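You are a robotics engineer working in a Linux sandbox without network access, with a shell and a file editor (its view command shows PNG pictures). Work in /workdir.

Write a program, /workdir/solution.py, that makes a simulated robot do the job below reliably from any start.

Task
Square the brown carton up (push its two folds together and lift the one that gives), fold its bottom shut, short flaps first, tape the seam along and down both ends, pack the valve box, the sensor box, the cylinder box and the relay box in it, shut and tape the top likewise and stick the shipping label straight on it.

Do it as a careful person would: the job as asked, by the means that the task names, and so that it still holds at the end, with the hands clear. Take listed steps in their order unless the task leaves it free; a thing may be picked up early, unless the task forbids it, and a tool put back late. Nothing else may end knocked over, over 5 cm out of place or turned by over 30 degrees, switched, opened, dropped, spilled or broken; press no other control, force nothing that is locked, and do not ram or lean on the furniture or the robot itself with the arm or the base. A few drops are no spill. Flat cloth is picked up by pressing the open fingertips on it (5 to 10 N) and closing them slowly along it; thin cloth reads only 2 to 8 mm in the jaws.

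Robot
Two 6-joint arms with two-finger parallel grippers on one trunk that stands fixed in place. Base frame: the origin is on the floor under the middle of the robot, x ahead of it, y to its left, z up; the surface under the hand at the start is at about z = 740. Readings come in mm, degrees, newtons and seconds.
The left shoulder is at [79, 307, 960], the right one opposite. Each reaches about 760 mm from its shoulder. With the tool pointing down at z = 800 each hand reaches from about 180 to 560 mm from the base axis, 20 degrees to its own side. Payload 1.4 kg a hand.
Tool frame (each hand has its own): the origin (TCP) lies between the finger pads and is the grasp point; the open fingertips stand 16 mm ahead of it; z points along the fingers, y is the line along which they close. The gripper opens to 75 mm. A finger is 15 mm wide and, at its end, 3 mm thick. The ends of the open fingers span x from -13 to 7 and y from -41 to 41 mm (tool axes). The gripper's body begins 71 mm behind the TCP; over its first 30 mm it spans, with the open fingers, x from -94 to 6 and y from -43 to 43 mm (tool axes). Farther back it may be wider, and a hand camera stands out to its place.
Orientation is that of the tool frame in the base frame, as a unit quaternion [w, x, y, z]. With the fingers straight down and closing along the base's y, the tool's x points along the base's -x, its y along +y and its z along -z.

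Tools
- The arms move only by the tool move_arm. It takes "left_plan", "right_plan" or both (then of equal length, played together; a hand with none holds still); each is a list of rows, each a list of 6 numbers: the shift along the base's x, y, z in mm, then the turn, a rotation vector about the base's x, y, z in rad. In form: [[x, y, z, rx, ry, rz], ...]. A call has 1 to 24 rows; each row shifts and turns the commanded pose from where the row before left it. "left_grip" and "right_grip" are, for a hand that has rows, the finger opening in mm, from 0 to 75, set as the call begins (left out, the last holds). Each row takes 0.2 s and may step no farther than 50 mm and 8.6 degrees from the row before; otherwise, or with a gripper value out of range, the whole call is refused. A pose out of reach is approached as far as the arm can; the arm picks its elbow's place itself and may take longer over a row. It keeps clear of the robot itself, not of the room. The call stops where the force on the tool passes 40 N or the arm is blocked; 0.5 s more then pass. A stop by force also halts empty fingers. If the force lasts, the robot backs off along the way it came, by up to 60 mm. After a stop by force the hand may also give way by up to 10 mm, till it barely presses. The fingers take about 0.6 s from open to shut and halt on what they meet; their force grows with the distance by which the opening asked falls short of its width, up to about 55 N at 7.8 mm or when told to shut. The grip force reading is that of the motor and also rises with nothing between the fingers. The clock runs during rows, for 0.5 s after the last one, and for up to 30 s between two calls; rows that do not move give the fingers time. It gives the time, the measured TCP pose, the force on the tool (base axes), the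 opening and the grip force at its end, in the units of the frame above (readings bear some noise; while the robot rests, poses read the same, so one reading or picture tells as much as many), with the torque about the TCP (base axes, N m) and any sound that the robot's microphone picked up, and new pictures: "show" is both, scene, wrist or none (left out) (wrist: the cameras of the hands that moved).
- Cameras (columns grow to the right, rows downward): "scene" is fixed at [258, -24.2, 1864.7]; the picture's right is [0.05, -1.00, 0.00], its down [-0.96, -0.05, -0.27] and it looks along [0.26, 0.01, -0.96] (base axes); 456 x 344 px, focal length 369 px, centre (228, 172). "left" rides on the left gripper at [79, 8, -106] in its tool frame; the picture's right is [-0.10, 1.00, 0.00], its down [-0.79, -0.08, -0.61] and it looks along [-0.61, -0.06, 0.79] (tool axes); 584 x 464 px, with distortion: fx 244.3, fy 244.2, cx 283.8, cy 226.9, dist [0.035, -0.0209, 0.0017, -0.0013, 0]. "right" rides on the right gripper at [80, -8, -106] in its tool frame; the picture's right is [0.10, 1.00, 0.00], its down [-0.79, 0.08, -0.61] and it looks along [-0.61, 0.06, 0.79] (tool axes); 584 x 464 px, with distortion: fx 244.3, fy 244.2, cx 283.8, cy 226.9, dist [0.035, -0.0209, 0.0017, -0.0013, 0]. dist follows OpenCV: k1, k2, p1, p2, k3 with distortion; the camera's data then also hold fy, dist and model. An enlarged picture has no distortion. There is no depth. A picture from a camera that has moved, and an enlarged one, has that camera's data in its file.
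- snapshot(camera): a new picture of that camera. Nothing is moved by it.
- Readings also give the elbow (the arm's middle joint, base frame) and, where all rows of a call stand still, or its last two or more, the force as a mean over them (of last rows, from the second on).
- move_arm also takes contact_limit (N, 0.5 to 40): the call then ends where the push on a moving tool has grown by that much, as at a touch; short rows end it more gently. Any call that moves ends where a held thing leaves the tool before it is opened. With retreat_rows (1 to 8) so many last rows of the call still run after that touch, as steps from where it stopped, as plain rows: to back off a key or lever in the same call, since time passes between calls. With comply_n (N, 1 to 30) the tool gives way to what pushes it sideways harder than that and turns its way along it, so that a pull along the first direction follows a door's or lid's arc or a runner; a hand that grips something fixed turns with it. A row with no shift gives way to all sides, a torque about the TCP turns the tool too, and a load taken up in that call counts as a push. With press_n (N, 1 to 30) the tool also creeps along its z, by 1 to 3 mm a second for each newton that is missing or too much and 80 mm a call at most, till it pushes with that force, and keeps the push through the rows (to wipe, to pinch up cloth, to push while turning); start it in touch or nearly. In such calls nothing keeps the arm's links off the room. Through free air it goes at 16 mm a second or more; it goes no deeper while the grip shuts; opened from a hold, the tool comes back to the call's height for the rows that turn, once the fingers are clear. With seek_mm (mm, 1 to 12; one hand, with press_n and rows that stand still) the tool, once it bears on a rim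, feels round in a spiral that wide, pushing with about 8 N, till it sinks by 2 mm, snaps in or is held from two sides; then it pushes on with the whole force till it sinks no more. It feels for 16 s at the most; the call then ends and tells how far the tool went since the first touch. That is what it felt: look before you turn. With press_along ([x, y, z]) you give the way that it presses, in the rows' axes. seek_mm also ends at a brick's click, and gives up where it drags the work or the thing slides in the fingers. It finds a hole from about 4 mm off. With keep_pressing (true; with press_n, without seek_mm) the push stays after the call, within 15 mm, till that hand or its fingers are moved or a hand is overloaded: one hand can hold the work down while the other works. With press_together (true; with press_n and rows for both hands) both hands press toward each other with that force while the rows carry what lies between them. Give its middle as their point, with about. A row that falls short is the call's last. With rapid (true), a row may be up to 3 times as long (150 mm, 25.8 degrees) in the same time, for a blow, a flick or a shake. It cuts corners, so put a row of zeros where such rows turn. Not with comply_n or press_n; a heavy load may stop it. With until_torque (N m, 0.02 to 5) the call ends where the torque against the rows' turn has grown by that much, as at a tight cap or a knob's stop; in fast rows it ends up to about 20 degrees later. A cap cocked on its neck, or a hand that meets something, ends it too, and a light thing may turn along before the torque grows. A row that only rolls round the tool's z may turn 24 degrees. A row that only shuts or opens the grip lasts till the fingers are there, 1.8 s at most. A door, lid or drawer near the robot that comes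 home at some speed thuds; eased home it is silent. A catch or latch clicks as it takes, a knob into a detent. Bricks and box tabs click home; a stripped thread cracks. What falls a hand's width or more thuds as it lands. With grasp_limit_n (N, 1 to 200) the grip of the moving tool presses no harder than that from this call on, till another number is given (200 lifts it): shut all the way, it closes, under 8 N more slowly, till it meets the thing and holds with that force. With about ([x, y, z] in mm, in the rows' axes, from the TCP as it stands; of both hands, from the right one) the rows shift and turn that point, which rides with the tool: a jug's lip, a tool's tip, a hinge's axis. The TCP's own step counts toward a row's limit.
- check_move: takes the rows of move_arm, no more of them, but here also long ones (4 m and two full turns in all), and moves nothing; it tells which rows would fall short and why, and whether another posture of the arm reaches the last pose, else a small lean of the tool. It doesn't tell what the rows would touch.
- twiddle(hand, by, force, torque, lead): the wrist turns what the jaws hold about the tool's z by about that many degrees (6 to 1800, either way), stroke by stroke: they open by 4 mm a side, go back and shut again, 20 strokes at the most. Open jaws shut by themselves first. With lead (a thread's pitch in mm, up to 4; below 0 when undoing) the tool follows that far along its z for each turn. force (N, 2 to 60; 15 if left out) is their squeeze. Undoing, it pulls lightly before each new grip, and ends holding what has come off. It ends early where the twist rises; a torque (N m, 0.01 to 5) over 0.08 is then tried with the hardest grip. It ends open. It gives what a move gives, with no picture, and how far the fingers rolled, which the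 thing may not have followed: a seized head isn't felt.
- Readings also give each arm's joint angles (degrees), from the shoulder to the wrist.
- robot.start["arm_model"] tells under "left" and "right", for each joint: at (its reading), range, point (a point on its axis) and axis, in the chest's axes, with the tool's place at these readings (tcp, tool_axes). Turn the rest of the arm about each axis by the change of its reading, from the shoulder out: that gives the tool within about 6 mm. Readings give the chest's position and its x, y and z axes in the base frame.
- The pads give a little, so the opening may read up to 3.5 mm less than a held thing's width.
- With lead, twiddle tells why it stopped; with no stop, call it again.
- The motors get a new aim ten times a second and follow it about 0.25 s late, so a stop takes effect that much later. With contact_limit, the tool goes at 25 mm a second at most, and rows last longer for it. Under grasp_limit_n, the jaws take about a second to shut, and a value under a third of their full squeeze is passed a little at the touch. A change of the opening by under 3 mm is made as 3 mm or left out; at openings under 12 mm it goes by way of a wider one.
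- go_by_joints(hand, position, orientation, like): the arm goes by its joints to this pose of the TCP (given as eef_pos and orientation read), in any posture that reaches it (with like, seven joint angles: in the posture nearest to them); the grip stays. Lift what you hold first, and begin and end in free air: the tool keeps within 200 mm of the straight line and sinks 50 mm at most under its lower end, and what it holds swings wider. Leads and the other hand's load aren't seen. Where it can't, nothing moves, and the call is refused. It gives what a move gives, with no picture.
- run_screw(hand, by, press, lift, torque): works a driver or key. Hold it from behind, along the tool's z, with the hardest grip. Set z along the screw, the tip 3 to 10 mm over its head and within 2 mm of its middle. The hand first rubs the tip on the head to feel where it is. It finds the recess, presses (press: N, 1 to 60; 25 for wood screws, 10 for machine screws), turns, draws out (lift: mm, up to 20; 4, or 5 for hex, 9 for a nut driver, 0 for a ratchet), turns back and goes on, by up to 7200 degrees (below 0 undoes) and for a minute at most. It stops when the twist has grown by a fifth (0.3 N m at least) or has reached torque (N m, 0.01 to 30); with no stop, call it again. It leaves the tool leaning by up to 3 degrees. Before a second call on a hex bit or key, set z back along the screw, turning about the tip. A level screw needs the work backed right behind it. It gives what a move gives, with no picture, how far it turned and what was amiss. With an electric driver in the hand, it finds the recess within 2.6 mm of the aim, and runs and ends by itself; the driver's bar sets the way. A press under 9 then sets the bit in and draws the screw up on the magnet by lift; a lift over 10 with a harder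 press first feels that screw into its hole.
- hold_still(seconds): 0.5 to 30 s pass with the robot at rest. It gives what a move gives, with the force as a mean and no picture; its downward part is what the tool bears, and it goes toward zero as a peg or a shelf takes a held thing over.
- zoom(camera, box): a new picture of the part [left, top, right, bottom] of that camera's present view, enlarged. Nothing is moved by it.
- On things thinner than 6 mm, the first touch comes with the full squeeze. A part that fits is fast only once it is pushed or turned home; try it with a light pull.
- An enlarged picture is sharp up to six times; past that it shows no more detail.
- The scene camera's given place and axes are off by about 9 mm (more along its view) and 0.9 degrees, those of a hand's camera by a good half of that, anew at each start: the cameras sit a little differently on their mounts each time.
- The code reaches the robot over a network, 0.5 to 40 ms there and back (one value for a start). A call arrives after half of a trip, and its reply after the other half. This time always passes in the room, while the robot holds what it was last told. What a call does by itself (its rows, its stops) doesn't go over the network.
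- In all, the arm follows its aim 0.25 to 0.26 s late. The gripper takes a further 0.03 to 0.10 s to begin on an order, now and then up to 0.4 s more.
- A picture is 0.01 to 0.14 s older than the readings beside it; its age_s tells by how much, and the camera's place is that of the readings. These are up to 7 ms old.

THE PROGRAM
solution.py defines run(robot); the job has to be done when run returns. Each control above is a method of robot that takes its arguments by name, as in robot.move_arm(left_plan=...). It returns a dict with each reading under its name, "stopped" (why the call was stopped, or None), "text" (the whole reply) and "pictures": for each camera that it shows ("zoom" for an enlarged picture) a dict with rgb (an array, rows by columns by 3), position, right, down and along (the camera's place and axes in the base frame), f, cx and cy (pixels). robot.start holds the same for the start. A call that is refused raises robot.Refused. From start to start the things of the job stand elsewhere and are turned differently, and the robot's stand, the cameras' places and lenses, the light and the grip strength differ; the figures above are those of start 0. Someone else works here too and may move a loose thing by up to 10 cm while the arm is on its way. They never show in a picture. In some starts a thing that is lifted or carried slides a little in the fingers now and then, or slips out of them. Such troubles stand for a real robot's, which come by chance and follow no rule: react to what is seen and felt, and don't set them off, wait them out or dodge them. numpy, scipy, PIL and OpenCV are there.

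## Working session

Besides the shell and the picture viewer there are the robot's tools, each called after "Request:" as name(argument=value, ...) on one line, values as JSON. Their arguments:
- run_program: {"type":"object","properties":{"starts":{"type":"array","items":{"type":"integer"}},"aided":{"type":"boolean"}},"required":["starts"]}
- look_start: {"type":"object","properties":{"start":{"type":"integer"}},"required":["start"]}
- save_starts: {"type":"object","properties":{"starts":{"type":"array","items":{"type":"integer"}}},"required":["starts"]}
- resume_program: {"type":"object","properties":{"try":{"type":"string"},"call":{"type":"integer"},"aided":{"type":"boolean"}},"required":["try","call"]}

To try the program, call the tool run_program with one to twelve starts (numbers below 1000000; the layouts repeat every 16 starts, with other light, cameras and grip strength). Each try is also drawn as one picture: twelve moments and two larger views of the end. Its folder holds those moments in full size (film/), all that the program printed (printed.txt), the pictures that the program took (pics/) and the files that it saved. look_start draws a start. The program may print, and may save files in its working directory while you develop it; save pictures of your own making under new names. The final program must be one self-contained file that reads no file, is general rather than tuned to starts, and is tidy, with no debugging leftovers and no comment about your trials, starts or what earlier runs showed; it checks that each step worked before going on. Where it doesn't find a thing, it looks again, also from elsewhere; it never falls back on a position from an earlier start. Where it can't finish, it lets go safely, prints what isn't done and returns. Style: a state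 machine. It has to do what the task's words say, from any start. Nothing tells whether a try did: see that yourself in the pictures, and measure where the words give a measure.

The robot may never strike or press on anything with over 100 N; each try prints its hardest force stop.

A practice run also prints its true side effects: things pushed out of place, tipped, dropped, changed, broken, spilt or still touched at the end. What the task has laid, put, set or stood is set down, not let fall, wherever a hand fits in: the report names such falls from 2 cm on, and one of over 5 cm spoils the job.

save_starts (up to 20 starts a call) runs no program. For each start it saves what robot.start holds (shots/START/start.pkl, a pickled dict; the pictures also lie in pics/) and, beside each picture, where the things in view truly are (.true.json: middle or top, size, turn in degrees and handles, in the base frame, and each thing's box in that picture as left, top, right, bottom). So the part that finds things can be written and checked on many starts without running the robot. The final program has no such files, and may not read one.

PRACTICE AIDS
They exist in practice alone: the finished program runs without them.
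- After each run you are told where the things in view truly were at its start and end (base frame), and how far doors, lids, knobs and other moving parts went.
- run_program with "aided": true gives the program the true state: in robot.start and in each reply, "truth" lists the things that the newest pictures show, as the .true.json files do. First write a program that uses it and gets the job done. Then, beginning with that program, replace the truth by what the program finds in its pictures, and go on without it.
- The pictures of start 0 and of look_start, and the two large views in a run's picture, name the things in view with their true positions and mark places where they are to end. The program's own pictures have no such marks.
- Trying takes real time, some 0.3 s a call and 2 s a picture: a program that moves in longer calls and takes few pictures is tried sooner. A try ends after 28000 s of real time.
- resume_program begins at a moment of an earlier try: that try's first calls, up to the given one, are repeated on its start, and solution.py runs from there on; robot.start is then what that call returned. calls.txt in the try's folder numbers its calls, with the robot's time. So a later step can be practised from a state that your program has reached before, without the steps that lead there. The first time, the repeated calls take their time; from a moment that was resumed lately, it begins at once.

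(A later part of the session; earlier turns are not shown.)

```bash
cd /workdir && for r in 025 026; do echo "== $r"; cat runs/${r}_start5/solution.py | tail -n +3; echo "-- log"; tail -30 runs/${r}_start5/log.txt | cut -c1-170; done; sed -n 2,24p runs/048_start5/log.txt | cut -c1-150
```

```text
== 025
def run(robot):
    robot=Spy(robot); A=DevArms(robot); cam=robot.snapshot(camera='scene')['pictures']['scene']
    C=TrueCarton(robot).say()
    def shot(): zoom_at(robot,cam,vec(420,-80,880),520)
    m,a,b,n=C.plate('back',-1)
    P=m+unit(a)*70; P[2]=972
    A.move({'right':tool(P,-UP-.3*unit(a),x=a)},mm=15); A.grip('right',0); C.say('back held')
    A.move({'right':shifted(A.aim['right'],vec(-50,0,5))},mm=10); A.move({'right':shifted(A.aim['right'],vec(0,0,-4))},mm=10); C.say()
    m,a,b,n=C.plate('front',-1)
    P=m+unit(a)*35; P[2]=975
    T0=tool(P,-UP-.8*unit(a),x=a)
    A.swing({'left':shifted(T0,vec(0,30,80))},grip={'left':30})
    A.move({'left':[shifted(T0,vec(0,0,45))]},mm=15); e=A.now['left'][:3,3]-A.aim['left'][:3,3]
    A.move({'left':[shifted(T0,-e*vec(1,1,0))]},mm=15); C.say('in'); A.grip('left',0); state(A); C.say('left held')
    if A.gap['left']<1.5: return
    R0=A.aim['right']; s0=C.shear; R=C.T[:3,:3]
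    def at(deg):
        s=np.radians(deg); return shifted(R0,R@(150*vec(np.cos(s0)-np.cos(s),np.sin(s)-np.sin(s0),0)))
    cur=np.degrees(s0)
    for d in (90,110,130):
        A.move({'right':[at(x) for x in np.linspace(cur,d,10)]},mm=25); C.say(f'to {d}'); joints(A,'right')
        if d==130: shot()
        cur=d-30
        A.move({'right':[at(x) for x in np.linspace(d,cur,5)]},mm=25); C.say(f'back {cur}')
        A.grip('left',30); A.wait(2); C.say('open')
        if d==130: break
        A.grip('left',0); C.update(); R0=A.aim['right']; s0=C.shear; cur=np.degrees(s0)
    shot()
-- log
resumed 0.6000000000000654 /workdir/runs/023_start5/aims.pkl
[1]  carton [446. -98. 867.] yaw 93 cant 0 roll 179 shear 22 
[3] back held carton [ 425. -111.  866.] yaw 97 cant -0 roll -180 shear 29 
[5]  carton [ 391. -111.  866.] yaw 97 cant -0 roll 180 shear 23 
[8] in carton [ 391. -111.  867.] yaw 97 cant -0 roll 180 shear 23 
[9]  t=66.0 L p[347.5 -11.6 970.4] e[-11.8  -0.2  -4.6] F[-1.2  1.9  2.2] g2.7 R p[ 435.5 -234.8  970. ] e[ 4.   1.4 -3. ] F[ 4.7 -0.7  2.3] g2.6
[9] left held carton [ 390. -111.  867.] yaw 97 cant 0 roll 180 shear 23 
== 026
def run(robot):
    robot=Spy(robot); A=DevArms(robot); cam=robot.snapshot(camera='scene')['pictures']['scene']
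    C=TrueCarton(robot).say()
    def shot(): zoom_at(robot,cam,vec(380,-80,880),520)
    A.move({h:shifted(A.aim[h],vec(-70,-20,0)) for h in SIDE},mm=15); C.say()
    R0=A.aim['right']; L0=A.aim['left']; s0=C.shear; R=C.T[:3,:3]
    def go(a,b):
        D=[R@(150*vec(np.cos(s0)-np.cos(s),np.sin(s)-np.sin(s0),0)) for s in np.radians(np.linspace(a,b,10))]
        A.move({'right':[shifted(R0,d*vec(1,.5,0)) for d in D],'left':[shifted(L0,-d*vec(0,.5,0)) for d in D]},mm=25)
    cur=np.degrees(s0)
    for d in (90,110,130):
        go(cur,d); C.say(f'to {d}'); joints(A,'right')
        if d==130: shot()
        cur=d-25
        go(d,cur); C.say(f'back {cur}')
        A.grip('left',30); A.wait(2); C.say('open')
        if d==130: break
        A.grip('left',0); C.update(); R0=A.aim['right']; L0=A.aim['left']; s0=C.shear; cur=np.degrees(s0)
    shot()
-- log
resumed 0.7000000000001307 /workdir/runs/025_start5/aims.pkl
[1]  carton [ 390. -111.  867.] yaw 97 cant 0 roll 180 shear 23 
[2]  carton [ 340. -125.  869.] yaw 98 cant 0 roll 173 shear 21 bb=-4 fb=4 lb=-2 lt=-2
[3] to 90 carton [ 361. -127.  868.] yaw 99 cant 0 roll 178 shear 86 ft=4 lt~-2
       right dq [-0.34, 0.14, -0.41, -0.5, -0.51, -2.55] tau [-0.52, -0.07, 0.14, 0.18, 0.19, -0.26]
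[4] back 65 carton [ 358. -135.  868.] yaw 98 cant -1 roll -180 shear 71 fb=-2 ft=3 lt~-2
[6] open carton [ 361. -118.  867.] yaw 98 cant -1 roll -180 shear 58 lt~-2
[8] to 110 carton [ 352. -116.  866.] yaw 99 cant -0 roll 180 shear 103 lt~-2
       right dq [-0.59, 1.48, -1.65, 0.75, -0.94, -2.49] tau [-1.35, -2.27, -3.04, -1.68, 0.35, -0.66]
[9] back 85 carton [ 355. -120.  867.] yaw 99 cant -0 roll 180 shear 86 lt~-2
[11] open carton [358. -94. 867.] yaw 98 cant -0 roll -180 shear 66 lt~-2
   [13] move_arm: left hand out of reach, approached as far as the arm can: row 8 (row 8: the arm would meet the other arm; short by 7.0 mm and 0.0 degrees)
[13] to 130 carton [346. -90. 867.] yaw 99 cant -0 roll -180 shear 107 fb=-2 lt~-2
       right dq [-3.93, 5.58, -7.76, 4.55, -1.82, -5.85] tau [-1.35, -1.83, -3.0, -2.01, 0.33, -0.7]
   [15] move_arm: left hand out of reach, approached as far as the arm can: row 1 (row 1: the arm would meet the other arm; short by 23.0 mm and 1.0 degrees)
[15] back 105 carton [346. -90. 867.] yaw 99 cant -0 roll -180 shear 107 fb=-2 lt~-2
[17] open carton [339. -63. 867.] yaw 99 cant -0 roll -180 shear 85 rb=-3 lt~-2
[1]  carton [438. -85. 866.] yaw 126 cant -0 roll 180 shear 88 bb=90 fb=90 lb=99 rb=92
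   err [-12.   -7.5   2.1]
   [3] move_arm: heard: rip
[3]  goal [-5.   0.  12.5] read [-1.5  5.1  1.1] true [ 1.6 -3.3 12.5] F [-1.3 -1.5 -6.6] carton [ 0. -0. -0.]
   err [ -8.9 -16.   13.6]
   [4] move_arm: heard: rip
[4]  goal [-0.   0.  12.5] read [ 5.9 -0.4 11.1] true [ 5.7  0.5 11.4] F [-1.7 -1.9 -7.5] carton [ 0. -0. -0.]
[5]  goal [25.  0. 22.] read [24.9  1.9 22.2] true [26.5 -0.6 21.5] F [-1.3 -1.3 -1.5] carton [ 0. -0.  0.]
   [6] move_arm: heard: rip
[6]  goal [25.   0.  12.5] read [31.1  0.8 10.7] true [30.8  0.2 11.5] F [-2.4 -2.5 -8.4] carton [ 0. -0. -0.]
[7]  goal [35.   0.  12.5] read [35.1  3.5 10.9] true [34.7  2.9 12.4] F [-1.2 -1.8 -7.6] carton [ 0. -0.  0.]
[9]  goal [75.  0. 22.] read [75.9  1.8 24.4] true [76.5 -0.1 24.5] F [-1.3 -1.3 -1.5] carton [ 0. -0.  0.]
   [10] move_arm: heard: rip
[10]  goal [75.   0.  12.5] read [83.   0.1 10.2] true [81.8  0.7 12.3] F [-2.1 -2.5 -8. ] carton [ 0. -0.  0.]
[11]  goal [95.  -0.  12.5] read [93.4  4.6 10.7] true [92.6  4.1 11.6] F [-0.8 -1.7 -7.3] carton [0. 0. 0.]
[14] hold t=214.5 L tip[ 82.9 -55.8   6.4] e[2.9 2.2 6.4] F[  3.7   0.4 -16.3] g0.0 R tip[245.1  -2.3 138.7] e[-0.2  1.2 -3.8] F[ 1.8 -5.2 -6. ] g21.8
   [15] move_arm: heard: rip
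[15]  goal [116.   -0.    8.5] read [122.8   1.2   3.2] true [124.    1.1   4.4] F [-1.4 -1.9 -6.1] carton [0. 1. 0.]
[16]  goal [122.   0.  -0.] read [129.1   4.1 -20.2] true [129.4   3.  -21. ] F [-1.7 -1.8 -1.7] carton [0. 1. 0.]
[17]  goal [126.   0. -12.] read [124.5   8.9 -28.1] true [127.2   5.  -28.4] F [-3.1 -2.  -1. ] carton [-0.  1.  0.]
   [18] move_arm: heard: rip
[18]  goal [126.   0. -30.] read [112.7  11.1 -31.2] true [119.1   8.7 -33.4] F [-4.9 -1.4 -1.6] carton [-7. -9.  0.]
[19]  goal [126.   0. -50.] read [112.5   9.9 -44.5] true [118.    5.9 -45.2] F [-5.1 -1.4 -1.2] carton [-7. -9.  0.]
```

```bash
cd /workdir && grep -c "shear" runs/0{1,2}*/log.txt | tr '\n' ' '; for r in 019 020; do echo "== $r"; cat runs/${r}_start5/solution.py | tail -n +3; echo "-- log"; tail -24 runs/${r}_start5/log.txt | cut -c1-170; done
```

```text
runs/010_start5/log.txt:0 runs/011_start5/log.txt:0 runs/012_start5/log.txt:0 runs/013_start15/log.txt:0 runs/014_start15/log.txt:0 runs/015_start5/log.txt:0 runs/016_start15/log.txt:0 runs/017_start15/log.txt:0 runs/018_start5/log.txt:0 runs/019_start5/log.txt:0 runs/020_start5/log.txt:0 runs/021_start5/log.txt:0 runs/022_start5/log.txt:0 runs/023_start5/log.txt:10 runs/024_start5/log.txt:16 runs/025_start5/log.txt:5 runs/026_start5/log.txt:11 runs/027_start5/log.txt:10 runs/028_start5/log.txt:17 runs/029_start5/log.txt:0 == 019
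def run(robot):
    robot=Spy(robot); A=DevArms(robot); cam=robot.snapshot(camera='scene')['pictures']['scene']
    a=np.radians(30)
    H=tool(vec(-72,-17,-2),vec(np.sin(a),0,-np.cos(a)),x=vec(-1,0,0))
    pics={}
    P=vec(480,-230,1150); z=unit(cam['position']-P)
    F=tool(P,z,x=vec(1,.4,0))@pose(-vec(141,-50,0))
    T=F@H
    log(ik('right',T))
    A.swing({'right':loaded('right',T,vec(0,0,5),apply(inv(H),vec(20,0,0)))}); state(A); joints(A,'right')
    Gn=A.now['right']@inv(H)
    pics['a']=zoom_at(robot,cam,apply(Gn,vec(135,-40,25)),130)
    pics['b']=zoom_at(robot,cam,apply(Gn,vec(70,-10,25)),260)
    log(robot.truth['red tape gun'],Gn)
    # underside
    F=tool(vec(450,-200,1150),vec(0,-1,.25),x=vec(1,0,0))@pose(-vec(141,-50,0))
    T=F@H; log(ik('right',T))
    A.swing({'right':loaded('right',T,vec(0,0,5),apply(inv(H),vec(20,0,0)))}); state(A); joints(A,'right')
    Gn2=A.now['right']@inv(H)
    pics['c']=zoom_at(robot,cam,apply(Gn2,vec(90,-20,0)),220)
    F=tool(vec(500,-250,1150),vec(0,1,.25),x=vec(1,0,0))@pose(-vec(141,-50,0))
    T=F@H; log(ik('right',T))
    A.swing({'right':loaded('right',T,vec(0,0,5),apply(inv(H),vec(20,0,0)))}); state(A); joints(A,'right')
    Gn2=A.now['right']@inv(H)
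    pics['d']=zoom_at(robot,cam,apply(Gn2,vec(90,-20,0)),220)
    pickle.dump((pics,Gn),open('pics.pkl','wb'))
-- log
resumed 0.5000000000000568 /workdir/runs/018_start5/aims.pkl
   [1] snapshot: taken
(array([-0.1, -0.7,  2.1,  0.9,  1.2, -0.3]), np.float64(0.654112884369735))
[2]  t=15.3 L p[360.  163.2 956.4] e[0.1 0.1 0. ] F[ 1.6  0.  -0.5] g75.0 R p[ 292.9 -277.  1078.3] e[-10.2  -7.4 -23. ] F[ 2.1 -3.1  0.8] g21.8
       right dq [-1.13, 1.31, 0.59, 4.71, 1.0, -1.29] tau [-0.71, 0.37, -0.24, -0.3, 0.67, -0.33]
{'name': 'red tape gun', 'centre': [340.0, -235.0, 1102.0], 'size': [307.0, 125.0, 58.0], 'yaw': 26.0, 'tilt': 22, 'foot_top_z': [1014.0, 1191.0], 'handles': [[269.0, -28
 [   0.4    0.9   -0.1 -236.1]
 [   0.4   -0.     0.9 1108.9]
 [   0.     0.     0.     1. ]]
(array([-0.4, -0.6,  2. ,  1.1,  0.3,  0.6]), np.float64(0.23403148286857217))
[5]  t=17.9 L p[360.  163.2 956.4] e[0.1 0.1 0. ] F[-0.5  0.  -0.4] g75.0 R p[ 235.8 -190.2 1181.5] e[  4.3  -3.5 -17.9] F[-0.8  1.1 -6.5] g21.8
       right dq [-0.12, 0.62, 1.18, 3.55, 4.06, -0.9] tau [0.23, 0.67, 1.91, 0.55, 0.94, -0.05]
(array([0.9, 0.3, 1.6, 2.3, 2.7, 1.2]), np.float64(-0.7274869985021684))
   [7] move_arm: right hand out of reach, approached as far as the arm can: row 11 (row 11: joint 4 at its end (1 is at the shoulder); short by 6.0 mm and 4.0 degrees)
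[7]  t=20.6 L p[360.  163.2 956.4] e[0.1 0.1 0. ] F[ 0.1 -0.2  0.2] g75.0 R p[ 216.  -197.2 1051.6] e[0. 0. 0.] F[-2.5 -1.7 -8. ] g21.8
       right dq [0.03, 0.09, -0.05, 0.03, -0.06, -0.02] tau [0.06, 1.2, 2.45, 0.64, 0.76, -0.19]
== 020
def run(robot):
    robot=Spy(robot); A=DevArms(robot); cam=robot.snapshot(camera='scene')['pictures']['scene']
    G=pose(vec(469,-496,769),rz(np.radians(10)))
    H=hold(np.radians(15)); T=G@H
    T=pose(T[:3,3]-vec(0,0,4),rz(np.radians(14))@T[:3,:3])
    if ik('right',T)[1]<0: T=pose(T[:3,3],rz(np.radians(-28))@T[:3,:3])
    log(np.degrees(ik('right',T)[0]),T)
    A.swing({'right':shifted(T,vec(0,0,90)),'left':tool(vec(300,400,1000),-UP,x=vec(-1,0,0))},grip={'right':70})
    A.move({'right':T},mm=20); state(A)
    A.grip('right',0); state(A); log(robot.truth['red tape gun'])
    A.move({'right':shifted(T,vec(0,0,200))},mm=25); state(A); log(robot.truth['red tape gun'],A.now['right']@inv(H))
    d=rz(np.radians(115))[:,0]; P0=vec(490,-320,752+13)
    def cmd(p,th,F=vec(0,0,0)):
        Gp=gun_pose(p,d,np.radians(th))
        return pushing('right',Gp@H,(3.6*UP,apply(Gp,vec(15,0,0))),(F,p))
    def rep(tag):
        Gn=A.now['right']@inv(H); p=apply(Gn,ROLLER); F=exerted(A,'right',p,(3.6*UP,apply(Gn,vec(15,0,0))))
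        B=np.array([d,np.cross(UP,d),UP])
        log(f'[{robot.n}]',tag,'roller',B@(p-P0),'F',B@F,'read',-B@A.force['right'],'th',np.degrees(np.arcsin(-Gn[2,0])).round(1),'cant',np.degrees(np.arcsin(Gn[2,2])).round(1),robot.truth['brown carton']['centre'],'gunerr',vec(*robot.truth['red tape gun']['centre'])-Gn[:3,3],robot.truth['red tape gun']['tilt'])
    A.swing({'right':cmd(P0+vec(0,0,120),50)}); rep('above')
    A.move({'right':cmd(P0+vec(0,0,25),50)},mm=20); rep('near')
    A.move({'right':cmd(P0,50,-3*UP)},mm=10); rep('3N')
    for s,f in ((20,3),(40,3),(40,6),(60,6),(80,6),(120,6)):
        A.move({'right':cmd(P0+s*d,50,-f*UP)},mm=10); rep(f'{s} {f}N')
    zoom_at(robot,cam,P0+60*d,300)
    for s,z,th in ((130,20,50),(150,40,50),(170,50,50)):
        A.move({'right':cmd(P0+s*d+z*UP,th)},mm=10); rep(f'{s} {z} {th}')
    zoom_at(robot,cam,P0+90*d,300)
-- log
[-43.4  40.  108.8  25.4  76.2 113.3] [[   0.9    0.4    0.2  410.9]
 [   0.4   -0.9    0.1 -523.5]
 [   0.3    0.    -1.   761. ]
 [   0.     0.     0.     1. ]]
[3]  t=6.1 L p[305.8 401.  997.8] e[ 5.8  1.  -2.2] F[4.4 1.1 0.8] g75.0 R p[ 412.4 -525.8  766.8] e[ 1.5 -2.3  5.8] F[-1.   2.1  3.2] g70.1
[4]  t=7.7 L p[305.7 400.9 997.8] e[ 5.7  0.9 -2.2] F[3.9 1.9 0.5] g75.0 R p[ 414.4 -529.3  766.6] e[ 3.5 -5.8  5.6] F[0.6 1.1 2.3] g21.8
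{'name': 'red tape gun', 'centre': [458.0, -482.0, 769.0], 'size': [307.0, 125.0, 58.0], 'yaw': 27.0, 'tilt': 0, 'foot_top_z': [740.0, 798.0], 'handles': [[382.0, -539.0,
[5]  t=9.8 L p[305.6 400.9 997.8] e[ 5.6  0.9 -2.2] F[2.8 0.9 0.9] g75.0 R p[ 401.8 -523.1  936.4] e[ -9.1   0.4 -24.6] F[-0.7  0.7 -7.8] g21.8
{'name': 'red tape gun', 'centre': [443.0, -477.0, 935.0], 'size': [307.0, 125.0, 58.0], 'yaw': 27.0, 'tilt': 6, 'foot_top_z': [891.0, 979.0], 'handles': [[368.0, -534.0,
 [   0.4    0.9   -0.  -482.9]
 [  -0.1    0.     1.   936.9]
 [   0.     0.     0.     1. ]]
[7] above roller [  4.2   3.5 109.1] F [0.7 1.1 2.1] read [2.3 3.1 0. ] th 51.2 cant 1.6 [420.0, -105.0, 742.0] gunerr [8.4 5.3 1.7] 91
[8] near roller [ 4.4  3.8 20.9] F [-1.4 -1.5 -0.8] read [-0.6 -1.1 -0.1] th 51.0 cant 0.8 [420.0, -105.0, 742.0] gunerr [9.5 6.5 1. ] 92
[9] 3N roller [ 5.4  7.1 -8.7] F [-0.5 -0.4 -2.2] read [-1.4  0.5 -5.9] th 51.4 cant 1.6 [420.0, -105.0, 746.0] gunerr [10.9  7.3  2.3] 91
[10] 20 3N roller [21.7  6.  -8.2] F [1.8 1.8 0.3] read [0.8 1.  0.2] th 50.6 cant 1.6 [420.0, -105.0, 746.0] gunerr [10.7  5.2  2.6] 91
[11] 40 3N roller [38.4  7.4 -8.1] F [3.2 3.2 1.9] read [0.9 2.9 2.1] th 49.8 cant 2.0 [420.0, -105.0, 746.0] gunerr [12.   4.6  2.1] 91
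[12] 40 6N roller [40.4  8.6 -9.7] F [ 1.5  1.3 -3.4] read [ 1.5  2.5 -2.1] th 50.2 cant 1.9 [420.0, -105.0, 746.0] gunerr [12.4  5.   3.4] 91
[13] 60 6N roller [57.8 11.1 -9.3] F [ 1.3  1.  -3.7] read [2.4 0.6 0.5] th 49.9 cant 2.1 [420.0, -105.0, 746.0] gunerr [12.5  4.4  4.3] 91
[14] 80 6N roller [77.3 12.1 -9.1] F [ 0.8  0.6 -4.4] read [ 2.6 -2.7  0.6] th 49.8 cant 1.9 [420.0, -105.0, 746.0] gunerr [12.5  4.2  4.2] 91
[15] 120 6N roller [113.9  13.2  -8.6] F [ 1.2  1.  -4. ] read [ 3.6 -4.3 -2. ] th 49.4 cant 1.9 [420.0, -105.0, 744.0] gunerr [12.4  3.6  4.1] 91
[17] 130 20 50 roller [127.3   8.2   7.3] F [3.1 3.6 4.6] read [ 1.3 -0.7  9.2] th 49.3 cant 2.2 [420.0, -105.0, 742.0] gunerr [11.8  5.3  2.2] 90
[18] 150 40 50 roller [147.3   5.1  28.9] F [3.3 4.3 5. ] read [0.1 2.1 8.5] th 49.3 cant 1.8 [420.0, -105.0, 742.0] gunerr [11.4  5.3  2.5] 91
[19] 170 50 50 roller [167.1   5.   40.4] F [2.3 3.1 3.4] read [1.4 0.6 7. ] th 49.2 cant 1.4 [420.0, -105.0, 742.0] gunerr [12.4  5.3  3.2] 91
```

```bash
cd /workdir && for r in 010 ; do echo "== $r"; cat runs/${r}_start5/solution.py | tail -n +3 | cut -c1-200; echo "-- log"; tail -40 runs/${r}_start5/log.txt | cut -c1-150; done
```

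```text
== 010
def run(robot):
    robot=Spy(robot); A=Arms(robot); cam=robot.start['pictures']['scene']
    def see(tag=''):
        zoom_at(robot,cam,vec(420,-160,800),600); state(A,tag); carton_state(robot)
    L=lambda p: tip(p,vec(0.3,-.5,-1),y=vec(0,1,0))
    R=lambda p: tip(p,vec(0.2,.3,-1),y=vec(0,1,0))
    A.swing({'left':L(vec(420,20,830)),'right':R(vec(420,-385,830))},grip={'left':0,'right':0})
    A.move({'left':L(vec(420,20,760)),'right':R(vec(420,-385,760))})
    A.move({'left':L(vec(420,20,732)),'right':R(vec(420,-385,732))},mm=5); state(A)
    zl=tipnow(A,'left')[2]; zr=tipnow(A,'right')[2]; log(zl,zr)
    pl=vec(420,20,zl-4); pr=vec(420,-385,zr+4)
    A.move({'left':L(pl),'right':R(pr)},mm=5); state(A)
    for k in range(3):
        A.move({'right':shifted(A.aim['right'],vec(0,8,pr[2]-tipnow(A,'right')[2]))},mm=5); log(tipnow(A,'right'))
    for k in range(3):
        A.move({'right':shifted(A.aim['right'],vec(0,6,0))},mm=5); log(tipnow(A,'right'),A.force['right'])
    pl=tipnow(A,'left'); pr=tipnow(A,'right')

    A.move({'left':loaded('left',L(pl),vec(0,-20,-5)),'right':loaded('right',R(pr+vec(0,0,18)),vec(0,20,0))},mm=12,deg=4); carton_state(robot)
    H=vec(420,pr[1]+153,zr+3)
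    def RR(a,r=152):
        a=np.radians(a); return tip(H+r*vec(0,-np.cos(a),np.sin(a)),rx(a*.6)@vec(0.2,.3,-1),y=vec(0,1,1))
    for a,f in ((10,12),(15,8),(25,5),(40,4),(60,3),(80,2),(90,2)):
        d=unit(vec(0,np.cos(np.radians(a*.6)),-np.sin(np.radians(a*.6))))
        A.move({'left':loaded('left',L(pl),vec(0,-f,-4)),'right':loaded('right',RR(a),f*d)},mm=10,deg=3)
        state(A,a); carton_state(robot)
    see()
    for a in (90,100,110,120,135):
        A.move({'right':[RR(b,150) for b in np.linspace(min(90,a),a,4)]},mm=10); state(A,a); carton_state(robot)
        A.move({'right':shifted(RR(a-45,150),vec(0,-15,0))},mm=10); carton_state(robot)
        A.read(robot.hold_still(seconds=3)); carton_state(robot)
    see()
-- log
   carton [419.0, -89.0, 742.0] yaw -90.0 tilt 0 | bbf=0 btf=0 bw=173 fbf=0 ftf=0 lbf=0 ltf=0 lw=7
[12] 10 t=15.2 L p[420.1  24.2 758. ] e[  6.1  48.1 -19.1] F[-3.5 12.1  3.3] g0.0 R p[ 410.2 -350.6  783. ] e[ 12.6 -52.5 -13.3] F[-5.6 -7.   1.3] g0.
   carton [418.0, -89.0, 742.0] yaw -90.0 tilt 0 | bbf=0 btf=0 bw=170 fbf=0 ftf=0 lbf=0 ltf=0 lw=10
[13] 15 t=16.4 L p[420.2  25.  757.8] e[ 6.5 28.7 -6.3] F[ 1.7  5.1 -0.3] g0.0 R p[ 409.3 -351.6  791.3] e[  5.  -36.4 -12.6] F[-4.7 -5.5 -0.8] g0.0
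   carton [417.0, -89.0, 744.0] yaw -90.0 tilt 1 | bbf=0 btf=0 bw=170 fbf=0 ftf=0 lbf=0 ltf=0 lw=10
[14] 25 t=17.5 L p[420.4  26.  757.3] e[ 7.8 14.1  2.3] F[-1.2  4.1  3.1] g0.0 R p[ 413.7 -351.2  811.4] e[  4.2 -27.8 -13.2] F[-1.9 -5.  -1.5] g0.0
   carton [419.0, -89.0, 751.0] yaw -90.0 tilt 5 | bbf=0 btf=0 bw=170 fbf=0 ftf=0 lbf=0 ltf=0 lw=10
[15] 40 t=18.8 L p[420.6  27.2 757.1] e[ 8.5 10.1  5. ] F[-0.4  4.5  3.3] g0.0 R p[ 419.1 -346.2  835.6] e[  7.1 -34.2 -18.6] F[-0.3 -8.4 -1.6] g0.0
   carton [421.0, -88.0, 758.0] yaw -89.0 tilt 9 | bbf=0 btf=0 bw=170 fbf=0 ftf=0 lbf=0 ltf=0 lw=10
[16] 60 t=20.6 L p[420.5  28.2 756.8] e[9.1 5.8 7.5] F[-0.5  2.9  4.4] g0.0 R p[ 418.8 -292.6  878. ] e[  4.8 -11.6  -4.5] F[ 4.  -5.4  0.7] g0.0
   carton [421.0, -90.0, 742.0] yaw -88.0 tilt 0 | bbf=0 btf=0 bw=122 fbf=0 ftf=0 lbf=0 ltf=0 lw=58
[17] 80 t=22.2 L p[420.5  28.6 756.6] e[ 9.8  0.9 10. ] F[-1.5  2.5  3.3] g0.0 R p[ 417.3 -241.   896.5] e[ 2.1 -4.2  0.5] F[ 1.  -0.8  1.8] g0.0
   carton [422.0, -90.0, 743.0] yaw -88.0 tilt 1 | bbf=0 btf=0 bw=99 fbf=0 ftf=0 lbf=0 ltf=0 lw=81
[18] 90 t=23.3 L p[420.7  28.7 756.9] e[10.   1.  10.3] F[-1.3  2.   2.5] g0.0 R p[ 417.  -219.1  897. ] e[ 1.7 -7.5  1.7] F[ 1.1 -4.4  1.5] g0.0
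   carton [422.0, -90.0, 743.0] yaw -89.0 tilt 1 | bbf=0 btf=0 bw=90 fbf=0 ftf=0 lbf=0 ltf=2 lw=90
[19]  t=23.3 L p[420.7  28.7 756.9] e[10.   1.  10.3] F[-1.3  2.   2.5] g0.0 R p[ 417.  -219.1  897. ] e[ 1.7 -7.5  1.7] F[ 1.1 -4.4  1.5] g0.0
   carton [422.0, -90.0, 743.0] yaw -89.0 tilt 1 | bbf=0 btf=0 bw=90 fbf=0 ftf=0 lbf=0 ltf=2 lw=90 rbf=-0 rtf=-0 rw=90
[20] 90 t=24.6 L p[420.8  28.7 756.8] e[10.1  1.  10.2] F[-2.3  3.2  3.5] g0.0 R p[ 417.2 -219.1  897.2] e[ 0.2 -6.7 -2.3] F[ 1.5 -5.2  0.1] g0.0
   carton [422.0, -90.0, 743.0] yaw -88.0 tilt 1 | bbf=0 btf=0 bw=90 fbf=0 ftf=0 lbf=0 ltf=2 lw=90 rbf=-0 rtf=-0 rw=90
   carton [421.0, -89.0, 742.0] yaw -89.0 tilt 0 | bbf=0 btf=0 bw=145 fbf=0 ftf=0 lbf=0 ltf=1 lw=35 rbf=-0 rtf=-0 rw=35
   carton [421.0, -89.0, 742.0] yaw -89.0 tilt 0 | bbf=0 btf=0 bw=145 fbf=0 ftf=0 lbf=0 ltf=1 lw=35 rbf=-0 rtf=-0 rw=35
[23] 100 t=35.0 L p[420.8  28.7 756.8] e[10.1  1.  10.2] F[-1.2  2.   4.2] g0.0 R p[ 417.1 -189.   890.2] e[ 0.1 -2.2 -5.4] F[-0.7  1.4  0.3] g0.0
   carton [421.0, -89.0, 742.0] yaw -89.0 tilt 0 | bbf=0 btf=0 bw=145 fbf=0 ftf=0 lbf=0 ltf=1 lw=35 rbf=-0 rtf=-0 rw=35
   carton [421.0, -89.0, 742.0] yaw -89.0 tilt 0 | bbf=0 btf=0 bw=145 fbf=0 ftf=0 lbf=0 ltf=1 lw=35 rbf=-0 rtf=-0 rw=35
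   carton [421.0, -89.0, 742.0] yaw -89.0 tilt 0 | bbf=0 btf=0 bw=145 fbf=0 ftf=0 lbf=0 ltf=1 lw=35 rbf=-0 rtf=-0 rw=35
[26] 110 t=45.5 L p[420.8  28.7 756.9] e[10.1  1.  10.3] F[0.5 0.8 3.4] g0.0 R p[ 421.8 -164.2  890. ] e[ 4.8 -2.4  2.7] F[ 1.3 -2.1  1.8] g0.0
   carton [421.0, -89.0, 742.0] yaw -89.0 tilt 0 | bbf=0 btf=0 bw=145 fbf=0 ftf=0 lbf=0 ltf=1 lw=35 rbf=-0 rtf=-0 rw=35
   carton [421.0, -89.0, 742.0] yaw -89.0 tilt 0 | bbf=0 btf=0 bw=145 fbf=0 ftf=0 lbf=0 ltf=1 lw=35 rbf=-0 rtf=-0 rw=35
   carton [421.0, -89.0, 742.0] yaw -89.0 tilt 0 | bbf=0 btf=0 bw=145 fbf=0 ftf=0 lbf=0 ltf=1 lw=35 rbf=-0 rtf=-0 rw=35
[29] 120 t=56.1 L p[420.8  28.6 756.9] e[10.1  0.9 10.3] F[0.4 2.1 4.6] g0.0 R p[ 420.  -140.1  879.7] e[ 3.  -1.8  5.1] F[ 0.3 -0.6  2.1] g0.0
   carton [421.0, -89.0, 742.0] yaw -89.0 tilt 0 | bbf=0 btf=0 bw=145 fbf=0 ftf=0 lbf=0 ltf=1 lw=35 rbf=-0 rtf=-0 rw=35
   carton [421.0, -89.0, 742.0] yaw -89.0 tilt 0 | bbf=0 btf=0 bw=148 fbf=0 ftf=0 lbf=0 ltf=1 lw=32 rbf=-0 rtf=-0 rw=32
   carton [421.0, -89.0, 742.0] yaw -89.0 tilt 0 | bbf=0 btf=0 bw=148 fbf=0 ftf=0 lbf=0 ltf=1 lw=32 rbf=-0 rtf=-0 rw=32
   [32] move_arm: right hand out of reach, approached as far as the arm can: row 16 (row 16: joint 4 at its end (1 is at the shoulder); short by 8.0 m
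[32] 135 t=66.4 L p[420.8  28.6 756.9] e[10.1  0.9 10.3] F[0.1 2.4 4.8] g0.0 R p[ 416.9 -133.8  871.2] e[0. 0. 0.] F[-3.6 -0.8  3.4] g0.0
   carton [421.0, -89.0, 742.0] yaw -89.0 tilt 0 | bbf=0 btf=0 bw=149 fbf=0 ftf=0 lbf=0 ltf=1 lw=31 rbf=-0 rtf=-0 rw=31
   carton [421.0, -89.0, 742.0] yaw -89.0 tilt 0 | bbf=0 btf=0 bw=151 fbf=0 ftf=0 lbf=0 ltf=1 lw=29 rbf=-0 rtf=-0 rw=29
   carton [421.0, -89.0, 742.0] yaw -89.0 tilt 0 | bbf=0 btf=0 bw=151 fbf=0 ftf=0 lbf=0 ltf=1 lw=29 rbf=-0 rtf=-0 rw=29
[35]  t=72.4 L p[420.8  28.6 756.9] e[10.1  0.9 10.3] F[0.2 2.1 3.8] g0.0 R p[ 417.7 -224.6  896. ] e[ 0.7  2.8 -3.5] F[-1.3  2.7 -0.3] g0.0
   carton [421.0, -89.0, 742.0] yaw -89.0 tilt 0 | bbf=0 btf=0 bw=151 fbf=0 ftf=0 lbf=0 ltf=1 lw=29 rbf=-0 rtf=-0 rw=29
```

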